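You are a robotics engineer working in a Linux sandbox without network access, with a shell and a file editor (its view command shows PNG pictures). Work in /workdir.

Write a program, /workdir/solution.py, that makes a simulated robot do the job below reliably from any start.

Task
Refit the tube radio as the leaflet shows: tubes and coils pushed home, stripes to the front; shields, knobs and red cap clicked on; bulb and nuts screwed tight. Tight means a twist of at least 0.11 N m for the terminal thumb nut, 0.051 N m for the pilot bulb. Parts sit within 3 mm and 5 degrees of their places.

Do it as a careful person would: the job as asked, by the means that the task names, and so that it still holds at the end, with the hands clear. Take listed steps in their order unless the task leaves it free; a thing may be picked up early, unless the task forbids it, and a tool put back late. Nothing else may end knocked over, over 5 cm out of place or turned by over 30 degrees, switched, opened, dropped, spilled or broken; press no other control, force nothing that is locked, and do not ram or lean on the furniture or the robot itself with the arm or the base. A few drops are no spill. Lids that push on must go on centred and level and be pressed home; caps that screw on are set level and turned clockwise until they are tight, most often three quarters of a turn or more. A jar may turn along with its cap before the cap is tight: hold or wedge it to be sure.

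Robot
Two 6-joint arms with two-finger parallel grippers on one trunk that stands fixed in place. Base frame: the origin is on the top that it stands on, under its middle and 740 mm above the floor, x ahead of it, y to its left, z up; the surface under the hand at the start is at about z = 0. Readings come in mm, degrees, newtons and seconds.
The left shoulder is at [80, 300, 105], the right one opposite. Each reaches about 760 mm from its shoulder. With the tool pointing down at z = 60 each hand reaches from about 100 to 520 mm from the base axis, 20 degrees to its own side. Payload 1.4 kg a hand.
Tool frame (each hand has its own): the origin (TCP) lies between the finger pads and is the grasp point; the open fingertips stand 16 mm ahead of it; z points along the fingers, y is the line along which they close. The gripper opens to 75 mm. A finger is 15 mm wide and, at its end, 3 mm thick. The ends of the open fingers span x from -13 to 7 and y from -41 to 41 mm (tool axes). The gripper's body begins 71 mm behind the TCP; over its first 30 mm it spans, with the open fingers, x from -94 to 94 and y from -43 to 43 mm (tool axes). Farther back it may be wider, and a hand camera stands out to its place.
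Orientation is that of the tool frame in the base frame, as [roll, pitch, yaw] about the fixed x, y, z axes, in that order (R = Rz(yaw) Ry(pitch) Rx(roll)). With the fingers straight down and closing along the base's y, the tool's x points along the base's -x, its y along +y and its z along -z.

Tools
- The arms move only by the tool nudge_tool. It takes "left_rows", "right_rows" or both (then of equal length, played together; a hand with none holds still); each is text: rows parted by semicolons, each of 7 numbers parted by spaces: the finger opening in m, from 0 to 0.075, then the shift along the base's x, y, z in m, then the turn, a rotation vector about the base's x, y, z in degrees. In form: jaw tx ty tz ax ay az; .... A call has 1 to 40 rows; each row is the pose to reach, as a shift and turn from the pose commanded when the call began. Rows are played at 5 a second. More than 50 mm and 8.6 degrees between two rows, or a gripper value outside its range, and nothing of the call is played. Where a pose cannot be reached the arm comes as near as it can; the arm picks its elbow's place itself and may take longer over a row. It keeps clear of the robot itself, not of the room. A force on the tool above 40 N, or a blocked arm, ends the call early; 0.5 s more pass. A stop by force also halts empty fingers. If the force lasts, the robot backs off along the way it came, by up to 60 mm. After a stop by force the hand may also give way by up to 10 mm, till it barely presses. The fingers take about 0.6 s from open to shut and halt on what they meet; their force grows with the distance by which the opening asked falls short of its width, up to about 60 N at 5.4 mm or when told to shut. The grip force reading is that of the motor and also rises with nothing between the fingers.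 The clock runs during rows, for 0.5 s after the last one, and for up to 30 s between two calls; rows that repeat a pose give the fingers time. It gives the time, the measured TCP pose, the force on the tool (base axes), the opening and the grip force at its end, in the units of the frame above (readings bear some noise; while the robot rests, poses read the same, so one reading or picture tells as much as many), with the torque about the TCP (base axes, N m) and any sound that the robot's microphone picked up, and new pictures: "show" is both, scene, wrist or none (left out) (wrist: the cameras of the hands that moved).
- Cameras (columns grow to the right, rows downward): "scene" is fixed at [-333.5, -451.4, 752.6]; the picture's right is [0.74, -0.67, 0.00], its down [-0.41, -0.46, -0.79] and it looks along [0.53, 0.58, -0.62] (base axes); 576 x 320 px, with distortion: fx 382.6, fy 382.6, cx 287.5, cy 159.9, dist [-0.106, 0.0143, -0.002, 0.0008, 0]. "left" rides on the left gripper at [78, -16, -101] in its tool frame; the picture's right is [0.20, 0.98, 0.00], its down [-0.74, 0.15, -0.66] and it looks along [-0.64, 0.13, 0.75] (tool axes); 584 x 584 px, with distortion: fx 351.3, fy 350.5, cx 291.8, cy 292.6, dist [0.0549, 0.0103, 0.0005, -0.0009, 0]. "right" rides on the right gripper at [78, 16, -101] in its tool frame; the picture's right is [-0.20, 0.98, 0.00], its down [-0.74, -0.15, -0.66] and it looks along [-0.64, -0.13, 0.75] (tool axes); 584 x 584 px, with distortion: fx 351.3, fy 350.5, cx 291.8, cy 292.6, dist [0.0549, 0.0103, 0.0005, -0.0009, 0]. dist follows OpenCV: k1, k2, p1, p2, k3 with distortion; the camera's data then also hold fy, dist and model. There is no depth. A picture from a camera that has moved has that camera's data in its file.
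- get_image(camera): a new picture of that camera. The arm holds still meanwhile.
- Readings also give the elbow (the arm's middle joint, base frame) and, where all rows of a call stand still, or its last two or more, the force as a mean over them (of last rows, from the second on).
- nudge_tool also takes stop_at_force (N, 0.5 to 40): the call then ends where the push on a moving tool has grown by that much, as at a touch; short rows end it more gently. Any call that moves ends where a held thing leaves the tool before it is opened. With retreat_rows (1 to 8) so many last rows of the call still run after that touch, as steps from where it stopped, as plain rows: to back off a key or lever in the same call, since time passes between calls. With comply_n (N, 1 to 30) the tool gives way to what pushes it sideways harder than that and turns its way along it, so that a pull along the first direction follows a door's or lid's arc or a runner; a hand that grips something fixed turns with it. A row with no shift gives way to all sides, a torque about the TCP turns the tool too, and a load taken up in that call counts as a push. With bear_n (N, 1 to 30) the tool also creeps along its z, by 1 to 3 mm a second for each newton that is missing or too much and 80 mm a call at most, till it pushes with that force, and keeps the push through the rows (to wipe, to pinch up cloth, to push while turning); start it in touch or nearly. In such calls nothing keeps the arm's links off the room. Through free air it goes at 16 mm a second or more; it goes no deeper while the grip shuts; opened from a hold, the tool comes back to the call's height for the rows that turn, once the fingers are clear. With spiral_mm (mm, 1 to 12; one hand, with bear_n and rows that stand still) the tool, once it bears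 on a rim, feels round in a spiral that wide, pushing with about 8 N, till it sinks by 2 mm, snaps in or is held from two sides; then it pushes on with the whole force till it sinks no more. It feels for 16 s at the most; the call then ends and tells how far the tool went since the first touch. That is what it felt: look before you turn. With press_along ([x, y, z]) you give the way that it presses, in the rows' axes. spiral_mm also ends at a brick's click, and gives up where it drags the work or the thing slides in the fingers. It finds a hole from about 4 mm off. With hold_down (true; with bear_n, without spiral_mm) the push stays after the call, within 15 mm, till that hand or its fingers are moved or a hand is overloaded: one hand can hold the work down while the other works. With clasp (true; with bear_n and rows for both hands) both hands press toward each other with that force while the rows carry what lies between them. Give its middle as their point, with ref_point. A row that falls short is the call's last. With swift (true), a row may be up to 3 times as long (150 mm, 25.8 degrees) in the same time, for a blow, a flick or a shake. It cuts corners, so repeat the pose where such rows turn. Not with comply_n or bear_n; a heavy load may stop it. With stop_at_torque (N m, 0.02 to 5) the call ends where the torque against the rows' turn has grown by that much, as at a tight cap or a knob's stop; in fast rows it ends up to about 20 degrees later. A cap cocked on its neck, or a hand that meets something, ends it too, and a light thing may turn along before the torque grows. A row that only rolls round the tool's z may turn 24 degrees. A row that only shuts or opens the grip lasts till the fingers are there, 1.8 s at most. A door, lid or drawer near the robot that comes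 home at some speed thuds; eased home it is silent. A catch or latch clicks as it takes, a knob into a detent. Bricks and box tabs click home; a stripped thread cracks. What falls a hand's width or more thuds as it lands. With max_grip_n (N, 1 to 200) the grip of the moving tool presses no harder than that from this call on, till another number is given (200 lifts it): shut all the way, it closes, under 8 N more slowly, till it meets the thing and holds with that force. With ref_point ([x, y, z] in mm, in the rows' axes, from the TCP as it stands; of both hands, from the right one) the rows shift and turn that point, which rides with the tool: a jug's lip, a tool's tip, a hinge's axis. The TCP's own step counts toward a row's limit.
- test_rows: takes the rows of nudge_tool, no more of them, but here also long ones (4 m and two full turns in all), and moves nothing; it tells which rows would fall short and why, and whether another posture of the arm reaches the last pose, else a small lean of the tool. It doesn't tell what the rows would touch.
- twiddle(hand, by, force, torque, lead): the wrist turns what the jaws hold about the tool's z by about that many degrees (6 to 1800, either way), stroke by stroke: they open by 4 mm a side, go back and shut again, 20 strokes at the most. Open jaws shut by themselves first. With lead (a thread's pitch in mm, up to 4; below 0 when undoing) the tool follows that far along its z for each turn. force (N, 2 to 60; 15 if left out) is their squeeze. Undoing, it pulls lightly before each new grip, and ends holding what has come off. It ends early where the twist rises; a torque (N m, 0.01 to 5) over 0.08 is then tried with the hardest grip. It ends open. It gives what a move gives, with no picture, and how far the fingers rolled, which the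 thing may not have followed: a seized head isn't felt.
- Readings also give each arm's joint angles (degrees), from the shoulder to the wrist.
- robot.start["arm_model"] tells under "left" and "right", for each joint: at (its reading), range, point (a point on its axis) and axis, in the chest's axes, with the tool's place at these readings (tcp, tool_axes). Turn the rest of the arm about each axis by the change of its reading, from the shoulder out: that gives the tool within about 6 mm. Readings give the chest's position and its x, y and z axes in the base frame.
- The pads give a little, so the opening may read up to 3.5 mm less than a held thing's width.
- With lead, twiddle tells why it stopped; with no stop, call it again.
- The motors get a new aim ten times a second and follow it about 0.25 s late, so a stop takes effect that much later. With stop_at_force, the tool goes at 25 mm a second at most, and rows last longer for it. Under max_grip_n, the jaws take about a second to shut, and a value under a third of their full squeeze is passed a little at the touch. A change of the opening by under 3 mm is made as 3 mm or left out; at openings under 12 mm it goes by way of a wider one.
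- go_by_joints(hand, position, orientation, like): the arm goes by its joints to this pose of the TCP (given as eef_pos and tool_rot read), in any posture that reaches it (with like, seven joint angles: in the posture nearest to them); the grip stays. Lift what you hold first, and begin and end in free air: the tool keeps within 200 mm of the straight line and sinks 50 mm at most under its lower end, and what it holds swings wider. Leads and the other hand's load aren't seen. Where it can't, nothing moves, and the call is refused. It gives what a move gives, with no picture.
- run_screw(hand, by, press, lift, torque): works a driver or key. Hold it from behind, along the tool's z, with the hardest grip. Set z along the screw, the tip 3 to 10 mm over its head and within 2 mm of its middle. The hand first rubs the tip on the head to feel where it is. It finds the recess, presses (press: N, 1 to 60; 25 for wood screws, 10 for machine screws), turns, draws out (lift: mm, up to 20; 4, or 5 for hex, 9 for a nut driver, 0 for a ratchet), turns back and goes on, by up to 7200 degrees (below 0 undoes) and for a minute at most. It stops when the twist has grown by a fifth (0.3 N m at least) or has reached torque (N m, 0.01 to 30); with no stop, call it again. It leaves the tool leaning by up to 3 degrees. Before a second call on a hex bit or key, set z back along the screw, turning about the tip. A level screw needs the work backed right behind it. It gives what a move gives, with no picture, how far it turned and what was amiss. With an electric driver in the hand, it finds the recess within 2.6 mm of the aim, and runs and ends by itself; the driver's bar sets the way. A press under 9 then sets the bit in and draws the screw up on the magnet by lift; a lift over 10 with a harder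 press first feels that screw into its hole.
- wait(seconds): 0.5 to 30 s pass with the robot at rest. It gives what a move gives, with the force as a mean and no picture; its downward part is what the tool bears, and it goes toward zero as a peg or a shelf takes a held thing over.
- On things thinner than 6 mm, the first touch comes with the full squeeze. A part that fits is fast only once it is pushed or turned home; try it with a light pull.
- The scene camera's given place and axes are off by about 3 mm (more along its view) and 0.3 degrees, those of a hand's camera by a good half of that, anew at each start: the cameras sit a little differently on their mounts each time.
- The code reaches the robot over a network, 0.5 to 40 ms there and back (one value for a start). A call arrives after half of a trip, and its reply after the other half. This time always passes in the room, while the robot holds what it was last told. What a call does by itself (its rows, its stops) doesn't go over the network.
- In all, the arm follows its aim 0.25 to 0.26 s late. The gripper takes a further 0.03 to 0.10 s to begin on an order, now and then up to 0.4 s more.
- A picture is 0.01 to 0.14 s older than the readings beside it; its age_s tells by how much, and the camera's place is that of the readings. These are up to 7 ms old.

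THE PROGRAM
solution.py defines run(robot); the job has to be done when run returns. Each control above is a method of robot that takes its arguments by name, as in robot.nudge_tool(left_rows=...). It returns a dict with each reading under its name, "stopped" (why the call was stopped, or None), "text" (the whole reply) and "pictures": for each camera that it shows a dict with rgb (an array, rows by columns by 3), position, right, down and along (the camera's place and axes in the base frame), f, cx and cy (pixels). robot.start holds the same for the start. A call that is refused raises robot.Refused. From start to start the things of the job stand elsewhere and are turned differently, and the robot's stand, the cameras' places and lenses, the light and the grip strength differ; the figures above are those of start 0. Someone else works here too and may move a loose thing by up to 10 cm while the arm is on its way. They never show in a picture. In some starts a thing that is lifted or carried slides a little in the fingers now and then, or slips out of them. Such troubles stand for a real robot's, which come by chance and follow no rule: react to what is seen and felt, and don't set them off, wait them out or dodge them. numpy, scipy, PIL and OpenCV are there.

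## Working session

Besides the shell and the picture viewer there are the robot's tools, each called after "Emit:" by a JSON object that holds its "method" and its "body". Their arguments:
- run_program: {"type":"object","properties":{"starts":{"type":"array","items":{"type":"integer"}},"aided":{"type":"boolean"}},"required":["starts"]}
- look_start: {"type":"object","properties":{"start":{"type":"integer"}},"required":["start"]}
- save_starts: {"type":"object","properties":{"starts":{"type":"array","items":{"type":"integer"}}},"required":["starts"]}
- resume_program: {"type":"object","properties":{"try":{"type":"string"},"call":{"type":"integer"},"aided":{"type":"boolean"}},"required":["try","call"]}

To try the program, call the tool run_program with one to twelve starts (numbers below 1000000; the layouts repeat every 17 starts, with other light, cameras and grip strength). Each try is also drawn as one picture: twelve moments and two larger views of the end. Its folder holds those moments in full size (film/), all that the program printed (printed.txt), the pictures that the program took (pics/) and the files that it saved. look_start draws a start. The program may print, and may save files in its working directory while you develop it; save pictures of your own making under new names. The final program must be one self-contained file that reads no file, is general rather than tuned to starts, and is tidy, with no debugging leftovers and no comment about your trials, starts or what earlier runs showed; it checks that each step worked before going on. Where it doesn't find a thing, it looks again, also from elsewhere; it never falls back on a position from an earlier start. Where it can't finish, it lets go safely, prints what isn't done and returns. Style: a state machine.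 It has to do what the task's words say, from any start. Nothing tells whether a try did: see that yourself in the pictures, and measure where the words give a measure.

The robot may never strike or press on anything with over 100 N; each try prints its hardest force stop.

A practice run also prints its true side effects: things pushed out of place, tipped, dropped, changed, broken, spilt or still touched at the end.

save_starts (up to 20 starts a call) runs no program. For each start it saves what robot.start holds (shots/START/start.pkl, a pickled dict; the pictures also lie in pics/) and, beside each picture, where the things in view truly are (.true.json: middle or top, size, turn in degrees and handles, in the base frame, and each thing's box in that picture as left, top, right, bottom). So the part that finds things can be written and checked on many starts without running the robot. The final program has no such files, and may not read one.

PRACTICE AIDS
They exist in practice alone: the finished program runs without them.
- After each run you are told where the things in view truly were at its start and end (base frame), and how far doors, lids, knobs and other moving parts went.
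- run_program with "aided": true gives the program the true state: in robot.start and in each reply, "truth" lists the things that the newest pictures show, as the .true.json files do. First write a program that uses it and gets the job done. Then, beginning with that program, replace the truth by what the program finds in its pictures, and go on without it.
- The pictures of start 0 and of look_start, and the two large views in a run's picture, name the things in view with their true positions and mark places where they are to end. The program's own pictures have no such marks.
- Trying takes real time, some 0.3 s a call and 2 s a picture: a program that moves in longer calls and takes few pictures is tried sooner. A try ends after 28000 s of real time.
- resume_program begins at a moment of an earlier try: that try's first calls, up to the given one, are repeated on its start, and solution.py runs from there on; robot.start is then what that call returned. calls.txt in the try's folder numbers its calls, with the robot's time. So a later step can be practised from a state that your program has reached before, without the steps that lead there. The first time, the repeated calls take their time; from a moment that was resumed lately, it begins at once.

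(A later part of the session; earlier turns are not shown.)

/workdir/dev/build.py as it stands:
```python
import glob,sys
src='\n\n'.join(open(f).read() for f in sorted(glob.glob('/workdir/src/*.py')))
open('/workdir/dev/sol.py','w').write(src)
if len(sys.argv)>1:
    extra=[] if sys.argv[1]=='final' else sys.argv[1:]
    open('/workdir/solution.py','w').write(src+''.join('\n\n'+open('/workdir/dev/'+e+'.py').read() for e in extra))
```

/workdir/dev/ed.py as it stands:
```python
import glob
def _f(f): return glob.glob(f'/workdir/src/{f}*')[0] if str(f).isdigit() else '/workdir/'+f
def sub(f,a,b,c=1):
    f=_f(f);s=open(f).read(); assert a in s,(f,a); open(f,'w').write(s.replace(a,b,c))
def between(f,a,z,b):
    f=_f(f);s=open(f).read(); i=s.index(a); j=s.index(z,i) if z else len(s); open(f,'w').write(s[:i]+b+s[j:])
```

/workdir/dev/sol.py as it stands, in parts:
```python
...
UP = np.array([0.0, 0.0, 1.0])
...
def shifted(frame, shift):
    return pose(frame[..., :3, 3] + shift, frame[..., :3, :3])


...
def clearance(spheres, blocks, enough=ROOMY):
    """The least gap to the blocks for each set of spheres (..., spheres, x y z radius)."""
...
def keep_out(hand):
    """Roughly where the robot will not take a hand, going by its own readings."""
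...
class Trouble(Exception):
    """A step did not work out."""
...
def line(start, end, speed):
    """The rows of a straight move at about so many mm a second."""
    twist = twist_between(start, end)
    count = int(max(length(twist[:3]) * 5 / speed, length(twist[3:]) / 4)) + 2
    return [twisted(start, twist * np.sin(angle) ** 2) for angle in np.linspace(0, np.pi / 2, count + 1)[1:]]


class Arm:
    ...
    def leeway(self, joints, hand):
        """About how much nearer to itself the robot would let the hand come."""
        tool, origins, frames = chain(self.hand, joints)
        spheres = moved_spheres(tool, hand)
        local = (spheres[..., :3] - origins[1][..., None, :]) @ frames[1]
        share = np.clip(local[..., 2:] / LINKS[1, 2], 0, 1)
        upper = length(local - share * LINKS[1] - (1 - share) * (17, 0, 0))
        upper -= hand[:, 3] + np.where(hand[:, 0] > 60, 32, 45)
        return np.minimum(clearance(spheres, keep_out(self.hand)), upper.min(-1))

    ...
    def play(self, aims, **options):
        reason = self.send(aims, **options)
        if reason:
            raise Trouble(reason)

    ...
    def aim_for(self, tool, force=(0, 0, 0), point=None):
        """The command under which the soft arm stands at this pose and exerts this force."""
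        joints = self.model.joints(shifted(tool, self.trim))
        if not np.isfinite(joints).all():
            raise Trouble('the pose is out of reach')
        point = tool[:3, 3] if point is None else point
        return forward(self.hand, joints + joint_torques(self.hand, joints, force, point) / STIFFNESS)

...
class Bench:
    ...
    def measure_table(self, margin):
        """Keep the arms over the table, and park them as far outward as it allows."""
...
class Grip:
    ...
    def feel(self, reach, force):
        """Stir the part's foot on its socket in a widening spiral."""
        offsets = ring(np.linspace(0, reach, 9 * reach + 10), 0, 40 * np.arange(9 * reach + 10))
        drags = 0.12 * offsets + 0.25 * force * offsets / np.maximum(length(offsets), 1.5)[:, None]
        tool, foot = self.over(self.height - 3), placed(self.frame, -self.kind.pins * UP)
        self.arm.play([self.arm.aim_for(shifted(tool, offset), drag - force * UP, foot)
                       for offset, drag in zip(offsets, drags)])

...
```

Emit:
{"method": "run_program", "body": {"starts": [209,210,211,212,213,214,215,216,217,218,219,220], "aided": true}}

```text
start 209: the program ran to its end; ended at 2129 s after 2562 calls; force stops 1, the hardest at 40 N; side effects: none; picture: runs/051_start209/film.png
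truly, at the start (base frame, mm): terminal thumb nut middle [469.0, 424.0, 7.0], turned -109.0 degrees; terminal thumb nut middle [460.0, 318.0, 7.0], turned 124.0 degrees; red bulb cap middle [155.0, -35.0, 14.0], turned -33.0 degrees; small knob middle [420.0, -255.0, 10.0], turned -84.0 degrees; large knob middle [114.0, -108.0, 10.0], turned 9.0 degrees; small knob middle [254.0, -236.0, 10.0], turned -92.0 degrees; red coil middle [436.0, -40.0, 41.0], turned -75.0 degrees; yellow coil middle [451.0, -98.0, 41.0], turned -75.0 degrees; blue coil middle [421.0, 18.0, 41.0], turned -75.0 degrees; slim tube middle [299.0, 601.0, 50.0], turned -58.0 degrees; slim tube middle [336.0, 541.0, 50.0], turned -58.0 degrees; tube shield middle [485.0, 185.0, 20.0], turned -85.0 degrees; tube shield middle [284.0, -130.0, 20.0], turned 83.0 degrees; power tube middle [341.0, 667.0, 62.0], turned -58.0 degrees; power tube middle [414.0, 548.0, 62.0], turned -58.0 degrees; rectifier tube middle [377.0, 608.0, 63.0], turned -58.0 degrees
truly, at the end (base frame, mm): terminal thumb nut middle [257.0, 412.0, 63.0], turned -19.0 degrees; terminal thumb nut middle [257.0, 362.0, 63.0], turned 180.0 degrees; red bulb cap middle [257.0, 112.0, 70.0], turned 168.0 degrees; small knob middle [257.0, 302.0, 63.0], turned -94.0 degrees; large knob middle [257.0, 236.0, 63.0], turned 168.0 degrees; small knob middle [257.0, 172.0, 63.0], turned -122.0 degrees; red coil middle [323.0, 400.0, 71.0], turned -91.0 degrees; yellow coil middle [323.0, 260.0, 71.0], turned -91.0 degrees; blue coil middle [323.0, 120.0, 71.0], turned -90.0 degrees; tube shield middle [323.0, 190.0, 91.0], turned 171.0 degrees; tube shield middle [323.0, 330.0, 91.0], turned 70.0 degrees; power tube middle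 [392.0, 390.0, 92.0], turned -90.0 degrees; power tube middle [392.0, 315.0, 92.0], turned -90.0 degrees; rectifier tube middle [392.0, 235.0, 93.0], turned -90.0 degrees; tube holder middle [348.0, 589.0, 10.0], turned -58.0 degrees; radio chassis middle [325.0, 260.0, 53.0], turned -90.0 degrees
Looking from elsewhere, as there is no free way for the arm.
FASTEN: stopped in row 3 (left hand): the force on the tool passed its limit at 40 N (the readings are from after the stop); the commanded pose is now the measured one.
The radio is refitted.

start 210: the program ran to its end; ended at 2204 s after 2486 calls; force stops 1, the hardest at 40 N; side effects: none; picture: runs/051_start210/film.png
truly, at the start (base frame, mm): terminal thumb nut middle [125.0, -2.0, 7.0], turned 57.0 degrees; terminal thumb nut middle [105.0, -86.0, 7.0], turned -3.0 degrees; red bulb cap middle [313.0, -588.0, 14.0], turned 89.0 degrees; small knob middle [262.0, -463.0, 10.0], turned -3.0 degrees; large knob middle [65.0, -484.0, 10.0], turned -91.0 degrees; small knob middle [596.0, -543.0, 10.0], turned -163.0 degrees; red coil middle [415.0, -550.0, 41.0], turned -90.0 degrees; yellow coil middle [415.0, -610.0, 41.0], turned -90.0 degrees; blue coil middle [415.0, -490.0, 41.0], turned -90.0 degrees; slim tube middle [339.0, 130.0, 50.0], turned -84.0 degrees; slim tube middle [347.0, 61.0, 50.0], turned -84.0 degrees; tube shield middle [149.0, -736.0, 20.0], turned 153.0 degrees; tube shield middle [373.0, -789.0, 20.0], turned 68.0 degrees; power tube middle [405.0, 173.0, 62.0], turned -84.0 degrees; power tube middle [420.0, 33.0, 62.0], turned -84.0 degrees; rectifier tube middle [413.0, 103.0, 63.0], turned -84.0 degrees
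truly, at the end (base frame, mm): terminal thumb nut middle [257.0, -88.0, 63.0], turned 137.0 degrees; terminal thumb nut middle [257.0, -138.0, 63.0], turned 28.0 degrees; red bulb cap middle [257.0, -388.0, 70.0], turned -139.0 degrees; small knob middle [257.0, -198.0, 63.0], turned 117.0 degrees; large knob middle [257.0, -264.0, 63.0], turned -92.0 degrees; small knob middle [257.0, -328.0, 63.0], turned 148.0 degrees; red coil middle [323.0, -100.0, 71.0], turned -91.0 degrees; yellow coil middle [323.0, -240.0, 71.0], turned -91.0 degrees; blue coil middle [323.0, -380.0, 71.0], turned -90.0 degrees; tube shield middle [323.0, -310.0, 91.0], turned -152.0 degrees; tube shield middle [323.0, -170.0, 91.0], turned 142.0 degrees; power tube middle [392.0, -185.0, 92.0], turned -90.0 degrees; power tube middle [392.0, -110.0, 92.0], turned -90.0 degrees; rectifier tube middle [392.0, -265.0, 93.0], turned -90.0 degrees; radio chassis middle [325.0, -240.0, 53.0], turned -90.0 degrees; coil holder middle [415.0, -575.0, 10.0], turned -90.0 degrees
FASTEN: stopped in row 4 (right hand): the force on the tool passed its limit at 40 N (the readings are from after the stop); the commanded pose is now the measured one.
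The radio is refitted.

start 211: the program ran to its end; ended at 2110 s after 2494 calls; force stops 1, the hardest at 40 N; side effects: none; picture: runs/051_start211/film.png
truly, at the start (base frame, mm): terminal thumb nut middle [228.0, 301.0, 7.0], turned 7.0 degrees; terminal thumb nut middle [147.0, 119.0, 7.0], turned -71.0 degrees; pilot bulb middle [346.0, -472.0, 8.0], turned -62.0 degrees; red bulb cap middle [475.0, -138.0, 14.0], turned 12.0 degrees; small knob middle [290.0, -473.0, 10.0], turned -33.0 degrees; large knob middle [171.0, -376.0, 10.0], turned 62.0 degrees; small knob middle [315.0, -557.0, 10.0], turned 170.0 degrees; red coil middle [465.0, -349.0, 41.0], turned -103.0 degrees; yellow coil middle [452.0, -408.0, 41.0], turned -103.0 degrees; blue coil middle [479.0, -291.0, 41.0], turned -103.0 degrees; slim tube middle [302.0, 311.0, 50.0], turned -91.0 degrees; tube shield middle [168.0, -503.0, 20.0], turned 128.0 degrees; tube shield middle [144.0, -123.0, 20.0], turned 79.0 degrees; power tube middle [373.0, 346.0, 62.0], turned -91.0 degrees; power tube middle [371.0, 206.0, 62.0], turned -91.0 degrees; rectifier tube middle [372.0, 276.0, 63.0], turned -91.0 degrees
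truly, at the end (base frame, mm): terminal thumb nut middle [257.0, 112.0, 63.0], turned -117.0 degrees; terminal thumb nut middle [257.0, 62.0, 63.0], turned 61.0 degrees; red bulb cap middle [257.0, -188.0, 70.0], turned 154.0 degrees; small knob middle [257.0, -128.0, 63.0], turned -32.0 degrees; large knob middle [257.0, -64.0, 63.0], turned -167.0 degrees; small knob middle [257.0, 2.0, 63.0], turned 171.0 degrees; red coil middle [323.0, 100.0, 71.0], turned -89.0 degrees; yellow coil middle [323.0, -40.0, 71.0], turned -90.0 degrees; blue coil middle [323.0, -180.0, 71.0], turned -90.0 degrees; tube shield middle [323.0, -110.0, 91.0], turned -162.0 degrees; tube shield middle [323.0, 30.0, 91.0], turned -165.0 degrees; power tube middle [392.0, 90.0, 92.0], turned -90.0 degrees; power tube middle [392.0, 15.0, 92.0], turned -90.0 degrees; rectifier tube middle [391.0, -65.0, 93.0], turned -90.0 degrees; tube holder middle [337.0, 276.0, 10.0], turned -91.0 degrees; coil holder middle [460.0, -374.0, 10.0], turned -103.0 degrees
PICK: the red cap does not show under the hand.
The red cap is not where it was.
FASTEN: stopped in row 5 (left hand): the force on the tool passed its limit at 40 N (the readings are from after the stop); the commanded pose is now the measured one.
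The radio is refitted.

start 212: the program ran to its end; ended at 2313 s after 2626 calls; force stops 0; side effects: none; picture: runs/051_start212/film.png
truly, at the start (base frame, mm): terminal thumb nut middle [478.0, 248.0, 7.0], turned 165.0 degrees; terminal thumb nut middle [515.0, 435.0, 7.0], turned -120.0 degrees; pilot bulb middle [228.0, -333.0, 8.0], turned 147.0 degrees; small knob middle [426.0, -227.0, 10.0], turned 178.0 degrees; large knob middle [293.0, -412.0, 10.0], turned -77.0 degrees; small knob middle [498.0, -224.0, 10.0], turned 19.0 degrees; yellow coil middle [340.0, -217.0, 41.0], turned -74.0 degrees; slim tube middle [310.0, 513.0, 50.0], turned -95.0 degrees; slim tube middle [304.0, 443.0, 50.0], turned -95.0 degrees; tube shield middle [121.0, -133.0, 20.0], turned 17.0 degrees; tube shield middle [475.0, -102.0, 20.0], turned 86.0 degrees; power tube middle [383.0, 541.0, 62.0], turned -95.0 degrees; power tube middle [370.0, 402.0, 62.0], turned -95.0 degrees; rectifier tube middle [377.0, 471.0, 63.0], turned -95.0 degrees; tube holder middle [342.0, 475.0, 10.0], turned -95.0 degrees; coil holder middle [330.0, -184.0, 10.0], turned -74.0 degrees
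truly, at the end (base frame, mm): red bulb cap middle [257.0, 12.0, 70.0], turned 121.0 degrees; small knob middle [257.0, 72.0, 63.0], turned -163.0 degrees; red coil middle [323.0, 300.0, 71.0], turned -91.0 degrees; blue coil middle [323.0, 20.0, 71.0], turned -90.0 degrees; tube shield middle [323.0, 230.0, 91.0], turned -133.0 degrees; power tube middle [392.0, 290.0, 92.0], turned -90.0 degrees; power tube middle [391.0, 215.0, 92.0], turned -90.0 degrees; tube holder middle [342.0, 475.0, 10.0], turned -95.0 degrees; coil holder middle [330.0, -184.0, 10.0], turned -74.0 degrees; radio chassis middle [325.0, 160.0, 53.0], turned -90.0 degrees
INSERT: row 1 steps farther than a row can; nothing moved.
The radio is refitted.

start 213: the program ran to its end; ended at 2093 s after 2429 calls; force stops 0; side effects: none; picture: runs/051_start213/film.png
truly, at the start (base frame, mm): terminal thumb nut middle [478.0, 251.0, 7.0], turned -2.0 degrees; terminal thumb nut middle [97.0, 452.0, 7.0], turned 172.0 degrees; red bulb cap middle [112.0, -82.0, 14.0], turned -133.0 degrees; small knob middle [494.0, -1.0, 10.0], turned 72.0 degrees; large knob middle [267.0, -135.0, 10.0], turned 57.0 degrees; small knob middle [228.0, -52.0, 10.0], turned 35.0 degrees; red coil middle [404.0, -55.0, 41.0], turned -89.0 degrees; yellow coil middle [405.0, -115.0, 41.0], turned -89.0 degrees; blue coil middle [404.0, 5.0, 41.0], turned -89.0 degrees; slim tube middle [241.0, 634.0, 50.0], turned -81.0 degrees; slim tube middle [252.0, 565.0, 50.0], turned -81.0 degrees; tube shield middle [379.0, -269.0, 20.0], turned 30.0 degrees; power tube middle [305.0, 679.0, 62.0], turned -81.0 degrees; power tube middle [327.0, 541.0, 62.0], turned -81.0 degrees;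 rectifier tube middle [316.0, 610.0, 63.0], turned -81.0 degrees; radio chassis middle [325.0, 260.0, 53.0], turned -90.0 degrees
truly, at the end (base frame, mm): terminal thumb nut middle [257.0, 412.0, 63.0], turned -133.0 degrees; terminal thumb nut middle [257.0, 362.0, 63.0], turned 135.0 degrees; red bulb cap middle [257.0, 112.0, 70.0], turned -91.0 degrees; small knob middle [257.0, 302.0, 63.0], turned 42.0 degrees; large knob middle [257.0, 236.0, 63.0], turned 167.0 degrees; small knob middle [257.0, 172.0, 63.0], turned 35.0 degrees; red coil middle [323.0, 400.0, 71.0], turned -90.0 degrees; yellow coil middle [323.0, 260.0, 71.0], turned -91.0 degrees; blue coil middle [323.0, 120.0, 71.0], turned -90.0 degrees; tube shield middle [323.0, 190.0, 91.0], turned 172.0 degrees; tube shield middle [323.0, 330.0, 91.0], turned -62.0 degrees; power tube middle [392.0, 390.0, 92.0], turned -90.0 degrees; power tube middle [391.0, 315.0, 92.0], turned -90.0 degrees; rectifier tube middle [392.0, 235.0, 94.0], turned -90.0 degrees; tube holder middle [281.0, 605.0, 10.0], turned -81.0 degrees; coil holder middle [405.0, -80.0, 10.0], turned -89.0 degrees
Looking from elsewhere, as there is no free way for the arm.
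The radio is refitted.

start 214: the program ran to its end; ended at 2354 s after 2855 calls; force stops 0; side effects: none; picture: runs/051_start214/film.png
truly, at the start (base frame, mm): terminal thumb nut middle [474.0, 351.0, 7.0], turned 115.0 degrees; terminal thumb nut middle [128.0, 181.0, 7.0], turned -151.0 degrees; pilot bulb middle [266.0, -410.0, 8.0], turned -108.0 degrees; red bulb cap middle [283.0, -293.0, 14.0], turned -145.0 degrees; large knob middle [126.0, -219.0, 10.0], turned -19.0 degrees; small knob middle [475.0, -70.0, 10.0], turned 108.0 degrees; red coil middle [406.0, -187.0, 41.0], turned -89.0 degrees; yellow coil middle [408.0, -247.0, 41.0], turned -89.0 degrees; blue coil middle [405.0, -127.0, 41.0], turned -89.0 degrees; slim tube middle [275.0, 494.0, 50.0], turned -56.0 degrees; slim tube middle [315.0, 436.0, 50.0], turned -56.0 degrees; tube shield middle [135.0, -26.0, 20.0], turned -125.0 degrees; tube shield middle [286.0, -204.0, 20.0], turned 5.0 degrees; power tube middle [392.0, 446.0, 62.0], turned -56.0 degrees; rectifier tube middle [353.0, 504.0, 63.0], turned -56.0 degrees; coil holder middle [407.0, -212.0, 10.0], turned -89.0 degrees
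truly, at the end (base frame, mm): terminal thumb nut middle [257.0, 262.0, 63.0], turned 56.0 degrees; terminal thumb nut middle [257.0, 212.0, 63.0], turned -130.0 degrees; red bulb cap middle [257.0, -38.0, 70.0], turned -84.0 degrees; small knob middle [257.0, 22.0, 63.0], turned -1.0 degrees; large knob middle [257.0, 86.0, 63.0], turned 140.0 degrees; small knob middle [257.0, 152.0, 63.0], turned 87.0 degrees; red coil middle [323.0, 250.0, 71.0], turned -89.0 degrees; yellow coil middle [323.0, 110.0, 71.0], turned -89.0 degrees; blue coil middle [323.0, -30.0, 71.0], turned -90.0 degrees; tube shield middle [323.0, 180.0, 91.0], turned 179.0 degrees; tube shield middle [323.0, 40.0, 91.0], turned 1.0 degrees; power tube middle [392.0, 241.0, 92.0], turned -90.0 degrees; power tube middle [392.0, 165.0, 92.0], turned -90.0 degrees; rectifier tube middle [392.0, 85.0, 93.0], turned -90.0 degrees; tube holder middle [324.0, 485.0, 10.0], turned -56.0 degrees; coil holder middle [407.0, -212.0, 10.0], turned -89.0 degrees
PICK: the fingers missed the small knob.
The small knob is not where it was.
SET_DOWN: stopped in row 23 (right hand): the held thing left the tool; the commanded pose is now the measured one.
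The tube shield is not where it was.
The radio is refitted.

start 215: the program crashed; ended at 188 s after 245 calls; force stops 0; side effects: none; picture: runs/051_start215/film.png
truly, at the start (base frame, mm): terminal thumb nut middle [133.0, -47.0, 7.0], turned 123.0 degrees; terminal thumb nut middle [89.0, -154.0, 7.0], turned -24.0 degrees; pilot bulb middle [299.0, -654.0, 8.0], turned -120.0 degrees; red bulb cap middle [140.0, -606.0, 14.0], turned -83.0 degrees; large knob middle [415.0, -769.0, 10.0], turned -86.0 degrees; small knob middle [160.0, -764.0, 10.0], turned 129.0 degrees; red coil middle [379.0, -532.0, 41.0], turned -86.0 degrees; yellow coil middle [383.0, -592.0, 41.0], turned -86.0 degrees; blue coil middle [375.0, -472.0, 41.0], turned -86.0 degrees; slim tube middle [374.0, 135.0, 50.0], turned -115.0 degrees; slim tube middle [344.0, 72.0, 50.0], turned -115.0 degrees; tube shield middle [484.0, -675.0, 20.0], turned -110.0 degrees; tube shield middle [157.0, -512.0, 20.0], turned -103.0 degrees; power tube middle [452.0, 137.0, 62.0], turned -115.0 degrees; power tube middle [393.0, 10.0, 62.0], turned -115.0 degrees; rectifier tube middle [422.0, 74.0, 63.0], turned -115.0 degrees
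truly, at the end (base frame, mm): terminal thumb nut middle [133.0, -47.0, 7.0], turned 123.0 degrees; terminal thumb nut middle [89.0, -154.0, 7.0], turned -24.0 degrees; pilot bulb middle [299.0, -654.0, 8.0], turned -120.0 degrees; red bulb cap middle [140.0, -606.0, 14.0], turned -83.0 degrees; large knob middle [415.0, -769.0, 10.0], turned -86.0 degrees; small knob middle [160.0, -764.0, 10.0], turned 129.0 degrees; red coil middle [379.0, -532.0, 41.0], turned -86.0 degrees; yellow coil middle [383.0, -592.0, 41.0], turned -86.0 degrees; blue coil middle [375.0, -472.0, 41.0], turned -86.0 degrees; slim tube middle [374.0, 135.0, 50.0], turned -115.0 degrees; slim tube middle [344.0, 72.0, 50.0], turned -115.0 degrees; tube shield middle [484.0, -675.0, 20.0], turned -110.0 degrees; power tube middle [452.0, 137.0, 62.0], turned -115.0 degrees; rectifier tube middle [422.0, 74.0, 63.0], turned -115.0 degrees; coil holder middle [381.0, -557.0, 10.0], turned -86.0 degrees; radio chassis middle [325.0, -240.0, 53.0], turned -90.0 degrees
re, as there is no free way for the arm.
Looking from elsewhere, as there is no free way for the arm.
Looking from elsewhere, as there is no free way for the arm.
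Looking from elsewhere, as there is no free way for the arm.
Looking from elsewhere, as there is no free way for the arm.
Looking from elsewhere, as there is no free way for the arm.
Looking from elsewhere, as there is no free way for the arm.
Looking from elsewhere, as there is no free way for the arm.
Looking from elsewhere, as there is no free way for the arm.
Looking from elsewhere, as there is no free way for the arm.
Traceback (most recent call last):
  File "solution.py", line 2504, in run
    Job(robot).run()
    ~~~~~~~~~~~~~~^^
  File "solution.py", line 2300, in run
    state = getattr(self, state.name.lower())()
  File "solution.py", line 2609, in w
    try: r = f(j)
             ~^^^
  File "solution.py", line 2358, in search
    bench.explore()
    ~~~~~~~~~~~~~^^
  File "solution.py", line 1562, in explore
    self.measure_table(25)
    ~~~~~~~~~~~~~~~~~~^^^^
  File "solution.py", line 1516, in measure_table
    self.table = find_table(self.views)
                 ~~~~~~~~~~^^^^^^^^^^^^
  File "solution.py", line 877, in find_table
    green = ndimage.label(ndimage.binary_opening(green, np.ones((3, 3))))[0]
                          ~~~~~~~~~~~~~~~~~~~~~~^^^^^^^^^^^^^^^^^^^^^^^^
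RuntimeError: structure and input must have same dimensionality

start 216: the program ran to its end; ended at 2210 s after 2664 calls; force stops 0; side effects: none; picture: runs/051_start216/film.png
truly, at the start (base frame, mm): terminal thumb nut middle [488.0, 247.0, 7.0], turned -123.0 degrees; terminal thumb nut middle [558.0, 480.0, 7.0], turned 75.0 degrees; pilot bulb middle [365.0, -319.0, 8.0], turned -27.0 degrees; small knob middle [324.0, -171.0, 10.0], turned 23.0 degrees; red coil middle [411.0, -132.0, 41.0], turned -88.0 degrees; yellow coil middle [412.0, -192.0, 41.0], turned -88.0 degrees; blue coil middle [409.0, -72.0, 41.0], turned -88.0 degrees; slim tube middle [189.0, 587.0, 50.0], turned -61.0 degrees; slim tube middle [223.0, 526.0, 50.0], turned -61.0 degrees; tube shield middle [504.0, -165.0, 20.0], turned 2.0 degrees; tube shield middle [532.0, -56.0, 20.0], turned -43.0 degrees; power tube middle [232.0, 652.0, 62.0], turned -61.0 degrees; power tube middle [301.0, 530.0, 62.0], turned -61.0 degrees; rectifier tube middle [267.0, 591.0, 63.0], turned -61.0 degrees; radio chassis middle [325.0, 210.0, 53.0], turned -90.0 degrees; coil holder middle [411.0, -157.0, 10.0], turned -88.0 degrees
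truly, at the end (base frame, mm): terminal thumb nut middle [257.0, 362.0, 63.0], turned 171.0 degrees; terminal thumb nut middle [257.0, 312.0, 63.0], turned -146.0 degrees; red bulb cap middle [257.0, 62.0, 70.0], turned 170.0 degrees; small knob middle [257.0, 122.0, 63.0], turned 171.0 degrees; large knob middle [257.0, 186.0, 63.0], turned 81.0 degrees; small knob middle [257.0, 252.0, 63.0], turned 13.0 degrees; red coil middle [323.0, 350.0, 71.0], turned -90.0 degrees; yellow coil middle [323.0, 210.0, 71.0], turned -89.0 degrees; blue coil middle [323.0, 70.0, 71.0], turned -89.0 degrees; tube shield middle [323.0, 140.0, 91.0], turned -100.0 degrees; tube shield middle [323.0, 280.0, 91.0], turned -132.0 degrees; power tube middle [392.0, 340.0, 92.0], turned -90.0 degrees; power tube middle [392.0, 265.0, 92.0], turned -90.0 degrees; rectifier tube middle [392.0, 185.0, 93.0], turned -90.0 degrees; tube holder middle [236.0, 574.0, 10.0], turned -61.0 degrees; coil holder middle [411.0, -157.0, 10.0], turned -88.0 degrees
Looking from elsewhere, as the arm fell short of its goal.
The radio is refitted.

start 217: the program ran to its end; ended at 2534 s after 2948 calls; force stops 0; side effects: none; picture: runs/051_start217/film.png
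truly, at the start (base frame, mm): terminal thumb nut middle [137.0, 182.0, 7.0], turned 81.0 degrees; terminal thumb nut middle [435.0, 192.0, 7.0], turned 45.0 degrees; red bulb cap middle [317.0, -318.0, 14.0], turned -21.0 degrees; small knob middle [474.0, -537.0, 10.0], turned -86.0 degrees; large knob middle [510.0, -406.0, 10.0], turned -66.0 degrees; small knob middle [503.0, -338.0, 10.0], turned -10.0 degrees; red coil middle [414.0, -350.0, 41.0], turned -90.0 degrees; yellow coil middle [415.0, -410.0, 41.0], turned -90.0 degrees; blue coil middle [415.0, -290.0, 41.0], turned -90.0 degrees; slim tube middle [238.0, 303.0, 50.0], turned -94.0 degrees; slim tube middle [233.0, 233.0, 50.0], turned -94.0 degrees; tube shield middle [116.0, -123.0, 20.0], turned 104.0 degrees; tube shield middle [223.0, -294.0, 20.0], turned -30.0 degrees; power tube middle [311.0, 332.0, 62.0], turned -94.0 degrees; power tube middle [300.0, 193.0, 62.0], turned -94.0 degrees; rectifier tube middle [305.0, 262.0, 63.0], turned -94.0 degrees
truly, at the end (base frame, mm): red bulb cap middle [257.0, -188.0, 70.0], turned 160.0 degrees; small knob middle [257.0, -128.0, 63.0], turned 63.0 degrees; large knob middle [257.0, -64.0, 63.0], turned -66.0 degrees; small knob middle [257.0, 2.0, 63.0], turned -11.0 degrees; red coil middle [323.0, 100.0, 71.0], turned -90.0 degrees; yellow coil middle [323.0, -40.0, 71.0], turned -91.0 degrees; blue coil middle [323.0, -180.0, 71.0], turned -91.0 degrees; slim tube middle [323.0, 30.0, 80.0], turned -90.0 degrees; tube shield middle [323.0, 30.0, 91.0], turned -177.0 degrees; tube shield middle [323.0, -110.0, 91.0], turned -174.0 degrees; power tube middle [392.0, 90.0, 92.0], turned -90.0 degrees; power tube middle [392.0, 15.0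, 92.0], turned -90.0 degrees; rectifier tube middle [391.0, -65.0, 94.0], turned -90.0 degrees; coil holder middle [415.0, -375.0, 10.0], turned -90.0 degrees; tube holder middle [270.0, 265.0, 10.0], turned -94.0 degrees
INSERT: the slim tube does not go into its place.
PICK: the tube shield does not show under the hand.
The tube shield is not where it was.
The radio is refitted.

start 218: the program ran to its end; ended at 2256 s after 2679 calls; force stops 0; side effects: none; picture: runs/051_start218/film.png
truly, at the start (base frame, mm): terminal thumb nut middle [102.0, 166.0, 7.0], turned 92.0 degrees; red bulb cap middle [232.0, -142.0, 14.0], turned 83.0 degrees; small knob middle [173.0, -165.0, 10.0], turned 8.0 degrees; large knob middle [471.0, -276.0, 10.0], turned 127.0 degrees; red coil middle [365.0, -200.0, 41.0], turned -90.0 degrees; yellow coil middle [365.0, -260.0, 41.0], turned -90.0 degrees; blue coil middle [358.0, -88.0, 17.0], turned 85.0 degrees; slim tube middle [259.0, 455.0, 50.0], turned -81.0 degrees; slim tube middle [270.0, 386.0, 50.0], turned -81.0 degrees; tube shield middle [255.0, -309.0, 20.0], turned -168.0 degrees; tube shield middle [383.0, -390.0, 20.0], turned -95.0 degrees; power tube middle [323.0, 501.0, 62.0], turned -81.0 degrees; power tube middle [345.0, 363.0, 62.0], turned -81.0 degrees; rectifier tube middle [334.0, 432.0, 63.0], turned -81.0 degrees; coil holder middle [365.0, -225.0, 10.0], turned -90.0 degrees; tube holder middle [299.0, 426.0, 10.0], turned -81.0 degrees
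truly, at the end (base frame, mm): terminal thumb nut middle [207.0, 262.0, 63.0], turned 142.0 degrees; terminal thumb nut middle [207.0, 212.0, 63.0], turned 50.0 degrees; red coil middle [273.0, 250.0, 71.0], turned -90.0 degrees; blue coil middle [273.0, -30.0, 71.0], turned -90.0 degrees; slim tube middle [273.0, 180.0, 80.0], turned -90.0 degrees; tube shield middle [273.0, 180.0, 91.0], turned -153.0 degrees; power tube middle [341.0, 240.0, 92.0], turned -90.0 degrees; power tube middle [341.0, 165.0, 92.0], turned -90.0 degrees; rectifier tube middle [341.0, 85.0, 93.0], turned -90.0 degrees; tube holder middle [299.0, 426.0, 10.0], turned -81.0 degrees; coil holder middle [365.0, -225.0, 10.0], turned -90.0 degrees
INSERT: the blue coil sits awkwardly in the fingers.
The radio is refitted.

start 219: the program ran to its end; ended at 2544 s after 2930 calls; force stops 0; side effects: none; picture: runs/051_start219/film.png
truly, at the start (base frame, mm): terminal thumb nut middle [529.0, 705.0, 7.0], turned -143.0 degrees; terminal thumb nut middle [244.0, 552.0, 7.0], turned 165.0 degrees; large knob middle [268.0, -130.0, 10.0], turned -152.0 degrees; small knob middle [129.0, 45.0, 10.0], turned -42.0 degrees; yellow coil middle [409.0, -297.0, 17.0], turned 83.0 degrees; slim tube middle [379.0, 567.0, 50.0], turned -87.0 degrees; slim tube middle [383.0, 497.0, 50.0], turned -87.0 degrees; tube shield middle [115.0, -71.0, 20.0], turned 129.0 degrees; tube shield middle [271.0, -244.0, 20.0], turned 67.0 degrees; power tube middle [448.0, 605.0, 62.0], turned -87.0 degrees; power tube middle [454.0, 465.0, 62.0], turned -87.0 degrees; rectifier tube middle [451.0, 535.0, 63.0], turned -87.0 degrees; coil holder middle [415.0, -125.0, 10.0],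 turned -90.0 degrees; speaker middle [630.0, -350.0, 80.0], turned -102.0 degrees; tube holder middle [416.0, 534.0, 10.0], turned -87.0 degrees; fuse bin middle [600.0, -680.0, 63.0], turned -90.0 degrees
truly, at the end (base frame, mm): terminal thumb nut middle [257.0, 312.0, 63.0], turned -157.0 degrees; terminal thumb nut middle [257.0, 362.0, 63.0], turned -126.0 degrees; small knob middle [257.0, 122.0, 63.0], turned -170.0 degrees; large knob middle [257.0, 186.0, 63.0], turned -13.0 degrees; small knob middle [257.0, 252.0, 63.0], turned 57.0 degrees; red coil middle [323.0, 350.0, 71.0], turned -91.0 degrees; yellow coil middle [323.0, 210.0, 71.0], turned -89.0 degrees; blue coil middle [323.0, 70.0, 71.0], turned -91.0 degrees; tube shield middle [323.0, 280.0, 91.0], turned -21.0 degrees; tube shield middle [323.0, 140.0, 91.0], turned -162.0 degrees; power tube middle [392.0, 340.0, 92.0], turned -90.0 degrees; power tube middle [391.0, 265.0, 92.0], turned -90.0 degrees; rectifier tube middle [392.0, 185.0, 94.0], turned -90.0 degrees; tube holder middle [416.0, 534.0, 10.0], turned -87.0 degrees; coil holder middle [415.0, -125.0, 10.0], turned -90.0 degrees; radio chassis middle [325.0, 210.0, 53.0], turned -90.0 degrees
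Looking from elsewhere, as the arm fell short of its goal.
INSERT: the yellow coil does not go into its place.
The radio is refitted.

start 220: the program ran to its end; ended at 2031 s after 2424 calls; force stops 0; side effects: none; picture: runs/051_start220/film.png
truly, at the start (base frame, mm): terminal thumb nut middle [491.0, 299.0, 7.0], turned -99.0 degrees; terminal thumb nut middle [112.0, 403.0, 7.0], turned 120.0 degrees; pilot bulb middle [514.0, -173.0, 8.0], turned 23.0 degrees; red bulb cap middle [481.0, 213.0, 14.0], turned 18.0 degrees; large knob middle [189.0, -211.0, 10.0], turned 136.0 degrees; small knob middle [562.0, 31.0, 10.0], turned -45.0 degrees; red coil middle [381.0, -62.0, 41.0], turned -82.0 degrees; yellow coil middle [389.0, -121.0, 41.0], turned -82.0 degrees; blue coil middle [373.0, -2.0, 41.0], turned -82.0 degrees; slim tube middle [282.0, 640.0, 50.0], turned -83.0 degrees; slim tube middle [291.0, 570.0, 50.0], turned -83.0 degrees; tube shield middle [69.0, 120.0, 20.0], turned 158.0 degrees; power tube middle [348.0, 683.0, 62.0], turned -83.0 degrees; power tube middle [364.0, 544.0, 62.0], turned -83.0 degrees; rectifier tube middle [356.0, 613.0, 63.0], turned -83.0 degrees; radio chassis middle [325.0, 260.0, 53.0], turned -90.0 degrees
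truly, at the end (base frame, mm): terminal thumb nut middle [257.0, 412.0, 63.0], turned -170.0 degrees; terminal thumb nut middle [257.0, 362.0, 63.0], turned 136.0 degrees; red bulb cap middle [257.0, 112.0, 70.0], turned 168.0 degrees; small knob middle [257.0, 302.0, 63.0], turned -138.0 degrees; large knob middle [257.0, 236.0, 63.0], turned 146.0 degrees; small knob middle [257.0, 172.0, 63.0], turned -57.0 degrees; red coil middle [323.0, 400.0, 71.0], turned -90.0 degrees; yellow coil middle [323.0, 260.0, 71.0], turned -90.0 degrees; blue coil middle [323.0, 120.0, 71.0], turned -90.0 degrees; tube shield middle [323.0, 190.0, 91.0], turned -177.0 degrees; tube shield middle [323.0, 330.0, 91.0], turned 163.0 degrees; power tube middle [391.0, 315.0, 92.0], turned -90.0 degrees; power tube middle [392.0, 390.0, 92.0], turned -90.0 degrees; rectifier tube middle [392.0, 235.0, 93.0], turned -90.0 degrees; tube holder middle [321.0, 609.0, 10.0], turned -83.0 degrees; radio chassis middle [325.0, 260.0, 53.0], turned -90.0 degrees
The radio is refitted.
```

```bash
cd /workdir/runs; cut -c1-200 051_start215/log.txt | uniq -c | grep -v "None$" | head -60; grep -B8 -A4 TROUBLE 051_start212/log.txt | cut -c1-150
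```

```text
      1  SURVEY  0.0 real 0 cpu 0
      1 world [-3. 4. 0. 0. 0. 0.] [-30. -940. 740. 430.]
      1 world [-1. -2.5 0. 0. 0. 0.2] [-30. -930. 730. 440.]
      1 world [0.6 -0.6 0. 0. 0. -0.1] [-60. -930. 740. 440.]
      1    look [392.3 32.3 55.] (30, 'left', '[-23.8 26.2 239.4]')
      1    look [509.5 -162.6 55.] (31, 'right', '[-47.6 -22.6 288.]')
      1    look [519.7 -397.7 55.] (32, 'right', '[-81.5 24. 276.9]')
      1    look [420. -602.1 55.] (33, 'right', '[31.6 30.8 236.5]')
      1    look [236.1 -735.8 55.] (34, 'right', '[42.8 10.6 233.6]')
      1    look [60. -530. 55.] (35, 'right', '[42.1 -6.3 237.4]')
      1    look [222.6 -462.6 55.] (36, 'right', '[-2.6 -8.4 239.]')
      1    look [290. -300. 55.] (37, 'right', '[4.6 -8. 238.9]')
      1    look [222.6 -137.4 55.] (38, 'right', '[8.7 -2.5 239.7]')
      1    look [80. -70.9 55.] (39, 'right', '[7.5 3.4 237.2]')
      1    look [392.3 -32.3 55.] (40, 'right', '[-24.5 38.3 237.9]')
      1    look [509.5 162.6 55.] (41, 'left', '[-43.6 23.8 284.9]')
      1    look [519.7 397.7 55.] (42, 'left', '[-47.4 -136.2 250.4]')
      1   SHORT left [-96.6 72.9 -256.4 -60.2 -1.2 33.1] [-98.7 -22.5 -16.1 112.9 28.5 -125.3]
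      1   stock +pilbul78 +thunut77 +thunut76 +yelcoi71 +slitub67 +blucoi67 +slitub66 +larkno61 +smakno58 +smakno58 +rectub56 +tubshi56 +powtub52 +redcoi49 +powtub39 +redcap32 +tubshi31 missing []
      1 clutter [('[650. -826.]', '[88. 88.]')] leaflet [76. 213. 150.] holders ['[106. 66.]', '[33. 116.]']
      1  CHOOSE s1 187.8 real 271 cpu 43
      1  INSPECT  187.8 real 271 cpu 43
      1   stock -thunut77 missing ['thumb nut']
      1   stock missing ['thumb nut']
      1  SEARCH  187.8 real 289 cpu 46
      1 TROUBLE search thumb nut RuntimeError('structure and input must have same dimensionality')
   push 11 [0.8 -2.3 1.7 -0.3 0.3] [0.1 1.1 11.] 
   push 14 [-0. -3.1 0.1 -0.5 0.5] [-0.9 -1.4 14.2] 
   push 3 [2. -0. 5.1 0.4 -0.1] [-1.3 -2.6 3.6] 
   push 1 [1.8 -0.1 6.1 0.2 0.] [0. -0.1 1.3] 
  touched [-0.2 -1.1 0.8]
  meas 199 [0.6 -0.1 1.1 0.1 -0.6 -0.1] 0.73/61 T[0.7 1.5 0.7] y-100/-10 t1/0 SLIP
  plate [0.1 0.3 0.2 -0. -0. -0.]
  line [-0.6 -0.9 -1.4] trim [-1.7 1.9 1.6] 1855
TROUBLE insert tube shield Refused('row 1 steps farther than a row can; nothing moved')
 RECOVER  1856.2 real 2064 cpu 110
  meas 200 [-0.3 0.5 0.2 -0.1 -0.2 0.1] 0.20/25 T[-0.6 1.2 -1.3] y-122/-113 t91/90 
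  line [-0.4 0.2 1.2] trim [0. 0. 0.] 1868
 CHOOSE s29 1873.6 real 2082 cpu 110
```

```bash
cd /workdir/dev; cat > e53.py <<'EOF'
from ed import *
sub(60,'''        """About how much nearer to itself the robot would let the hand come."""''','''        """About how much nearer the hand may come to the robot, and the wrist to the first joint's axis."""''')
sub(60,'''        return np.minimum(clearance(spheres, keep_out(self.hand)), upper.min(-1))''','''        wrist = np.sum((origins[4] - origins[0]) * frames[0][..., 0], -1) - 45
        return np.min([clearance(spheres, keep_out(self.hand)), upper.min(-1), wrist], 0)''')
sub(65,'''        self.measure_table(25)
        self.holders''','''        if not self.views:
            raise Trouble('no camera gets over the table')
        self.measure_table(25)
        self.holders''')
sub(80,'''        self.arm.play([self.arm.aim_for(shifted(tool, offset), drag - force * UP, foot)
                       for offset, drag in zip(offsets, drags)])''','''        aims = [self.arm.aim_for(shifted(tool, offset), drag - force * UP, foot)
                for offset, drag in zip(offsets, drags)]
        self.arm.play(line(self.arm.aim, aims[0], 100) + aims[1:])''')
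EOF
python e53.py; python build.py; cd ../runs; for r in 217 219; do grep -B130 -m1 "TROUBLE" 051_start$r/log.txt | tac | sed '/^MOVE/q' | tac | grep -vE "push (3|5|8|11) |plate|line" | cut -c1-120; done
```

```text
MOVE slim tube 1600 cost 0.3 right pitch 12 [139.4 -620.7 44.] -> [323.3 -110.7 50.] True wider 0 cpu 0.1
 PICK  1599.8 real 1700 cpu 99
  refit 189 [-0. -0.8 -0. 0. 0. 4.6] 0.68 True T[-2.6 0.6 0.] y124/126 t0/0
  refit 190 [-0.5 -0.5 0.1 0. 0. -0.] 0.73 True T[-2. 1.2 -0.] y124/126 t0/0
  close [-0.4 0. 0.1 -0. -0. -0.] 25.6 trim [-1.6 0.2 -1.7]
  meas 191 [0.6 -0. -0.2 0. 0.8 1.4] 0.77/95 T[-2. 0.9 0.3] y124/125 t1/1 
 INSERT  1620.4 real 1714 cpu 99
  meas 192 [-0. -0.1 0. 0.2 -0.1 -0.2] 0.75/92 T[-1. -0.6 0.6] y-90/-90 t0/0 
  meas 193 [0.2 0.1 -0.3 0. 0.6 -0.5] 0.70/82 T[-1. -0.1 0.] y-91/-90 t0/1 
   push 14 [-2.4 0. 7.4 0.2 1.1] [-0.6 -0.6 9.5] 
   push 1 [0.2 -1.1 10.7 0.1 -0.] [0.2 -0.5 2.7] 
  touched [-1.9 0.6 3.2]
  meas 194 [-3.7 -0.3 1.1 0.1 -4.8 -0.] 0.71/85 T[0. 0.2 -2.7] y-91/-90 t1/4 SLIP
  feel 2 1 [0.8 -1.3 16.3]
   push 14 [0.7 -0.9 11.7 -0.2 0.2] [-0.8 -1.5 11.4] 
   push 1 [2.7 -1. 14.3 -0.2 -0.5] [0.9 0.9 0.8] 
  touched [0.2 -0.1 -0.3]
  meas 195 [-0.4 -0.1 0.1 -0. -0.4 0.] 0.72/88 T[-1.1 0.5 -2.] y-92/-90 t4/0 
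  feel 3 3 [0.1 -1.9 16.]
   push 14 [-2.2 -2.2 14.8 -0.2 0.3] [0.9 -0.6 14.6] 
   push 1 [-1.2 -2.5 16.5 -0.4 0.2] [1.1 0.2 2.4] 
  touched [1.2 -0.5 -2.4]
  meas 196 [0.1 -0.3 -0.4 -0. 0.6 -0.6] 0.73/89 T[-1.8 0.7 -0.4] y-92/-90 t3/1 
  feel 2 5 [0.7 -2. 13.8]
   push 14 [-2.2 -2.2 12.3 -0.5 0.5] [1.5 -1.1 13.3] 
   push 1 [-1.4 -2.9 14.1 -0.7 0.3] [-1.6 -1.1 -1.4] 
  touched [0. -0. -0.1]
  meas 197 [-0.2 -0. 0. 0. -0.3 -0.1] 0.70/86 T[-2.4 0.4 -0.3] y-92/-90 t2/1 
   push 1 [0.9 -2.4 14.1 0.2 0.1] [2. 0.8 4.] 
  touched [-0. 0. -0.1]
  meas 198 [0.1 -0.1 -0.1 0.2 0.2 0.3] 0.70/86 T[-2.9 0.6 0.3] y-92/-90 t3/1 
  feel 4 2 [3.7 -0.3 13.1]
   push 14 [1.3 -1.2 9.5 -0.1 -0.3] [-0.1 -0.7 12.1] 
   push 1 [2.4 -1.1 11.4 -0.2 -0.5] [-0.6 -1.4 0.1] 
  touched [-1.3 0.4 2.5]
  meas 199 [-0.2 0.4 0.4 -0.3 -0.7 0.3] 0.71/85 T[-1.1 -1. -1.9] y-92/-90 t2/1 
  feel 3 6 [-0.6 -1.6 14.8]
   push 14 [-2.3 -0.4 14.1 -0. 0.6] [-1.1 -0.3 13.1] 
   push 1 [-1.2 -0.3 16.1 0. 0.3] [1.3 1.1 1.9] 
  touched [1. -0.4 -2.]
  meas 200 [-0.1 -0.2 -0.1 0.1 0. -0.3] 0.70/84 T[-2.3 0.2 -0.3] y-92/-90 t3/1 
  feel 6 4 [3.9 -2.3 11.2]
   push 14 [1.4 -1.1 9.9 -0.2 -0.2] [1.3 -0.5 13.4] 
   push 1 [2.4 -1.4 11.7 -0.2 -0.6] [-1.2 -1.8 0.4] 
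  touched [-1.2 0.4 2.2]
TROUBLE insert slim tube Trouble('the slim tube does not go into its place')
MOVE yellow coil 1675 cost 0.2 left pitch 12 [138.3 620.4 35.] -> [323.3 210.2 50.] True wider 0 cpu 0.1
 PICK  1674.9 real 1774 cpu 103
  refit 191 [-0. -0.2 -0.1 0. 0. -0.1] 0.68 True T[0.2 -1. 0.1] y-65/-66 t0/0
  refit 192 [1.3 -0.3 -0. 0. 0. -0.2] 0.57 True T[-1.1 -0.6 0.1] y-65/-66 t0/0
  close [-1. 0. 1.5 0. 0.1 0.2] 34.1 trim [0. 0. 0.]
  meas 193 [-0.7 -0.7 -0.5 0.7 0.2 -0.2] 0.61/114 T[-1.5 -1. -0.2] y-64/-66 t1/1 
 INSERT  1689.0 real 1784 cpu 103
  meas 194 [-0.8 -0.1 0.6 0.1 -2. 1.1] 0.43/81 T[-1. 0. 1.1] y-88/-91 t1/2 
  meas 195 [-0.4 -0.1 0.1 0.3 -0.7 0.8] 0.45/87 T[-0.8 -0.3 1.7] y-88/-91 t2/1 
   push 14 [-0.4 1.8 12. 0.4 0.] [1.3 -0.9 13.5] 
   push 1 [-0.4 1.3 12.7 0.2 0.1] [0.4 -0.8 1.8] 
  touched [-0.7 -0.3 1.3]
  meas 196 [-0.3 -0.2 0.2 0.3 -0.6 0.1] 0.46/88 T[-0.2 0.7 0.5] y-86/-90 t2/1 
  feel 2 1 [2.2 0.8 12.]
   push 14 [1.7 0.9 11.4 0.4 -0.5] [-0.3 0.9 14.4] 
   push 1 [1.6 -0.1 12.3 0.2 -0.5] [-0.6 1.5 -0.3] 
  touched [-0.9 -0.4 1.7]
  meas 197 [0.2 -0.2 0.3 0.2 -0.2 -0.7] 0.50/94 T[0.8 1.4 -1.2] y-86/-90 t3/0 
  feel 3 3 [1.3 0.4 12.9]
   push 14 [1.1 1.1 12.5 0.3 -0.3] [-0.9 0.7 14.] 
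   push 1 [0.9 0.5 13.1 0.1 -0.4] [0.8 0.5 2.] 
  touched [-0.4 -0.2 0.9]
  meas 198 [-0.1 -0.1 0.2 0. -0.4 -0.1] 0.48/89 T[1.1 0.5 -1.5] y-87/-90 t3/0 
  feel 2 5 [1.1 1.2 15.5]
   push 14 [0.7 1.8 14.9 0.5 -0.4] [-1.7 -0.1 12.5] 
   push 1 [0.3 0.8 15.5 0.3 -0.4] [-1.5 0.6 0.9] 
  touched [0.8 0.3 -1.5]
  meas 199 [-0.4 0.1 0.2 -0.3 -0.6 0.9] 0.41/78 T[0.5 0.8 -0.2] y-86/-91 t3/1 
   push 1 [0.4 1.1 14. 0.2 -0.5] [-1.7 0.7 0.5] 
  touched [0. -0. -0.]
  meas 200 [0.3 0.1 0. -0.1 0.3 -0.7] 0.38/72 T[1.1 0.9 0.5] y-86/-89 t4/0 
  feel 4 2 [2.7 0.9 12.1]
   push 14 [1.8 0.5 11.6 0.2 -0.5] [-1.5 -0.1 13.4] 
   push 1 [1.6 -0.1 12.1 0. -0.6] [1.1 0.2 2.] 
  touched [-1. -0.4 1.9]
  meas 201 [-0.5 -0. 0.2 -0.3 -0.7 -0.5] 0.49/89 T[1.1 1.5 -1.9] y-86/-90 t4/1 
  feel 3 6 [2.4 0.8 13.3]
   push 14 [1.6 1. 12.2 0.4 -0.4] [-0.6 0.7 13.4] 
   push 1 [1.5 0.2 12.7 0.1 -0.5] [-0.7 -0.6 1.5] 
  touched [-0.6 -0.2 1.2]
  meas 202 [0.5 -0. 0.1 -0.3 0.4 -0.9] 0.46/85 T[2.2 0.7 -2.7] y-87/-90 t5/1 
  feel 6 4 [1.9 0.3 11.5]
   push 14 [1. 0.5 10.1 0.2 -0.3] [-2. -0.8 14.4] 
   push 1 [0.3 -0.3 10.7 0.1 -0.2] [-1.9 0.6 0.8] 
  touched [-1.6 -0.6 3.2]
TROUBLE insert yellow coil Trouble('the yellow coil does not go into its place')
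```

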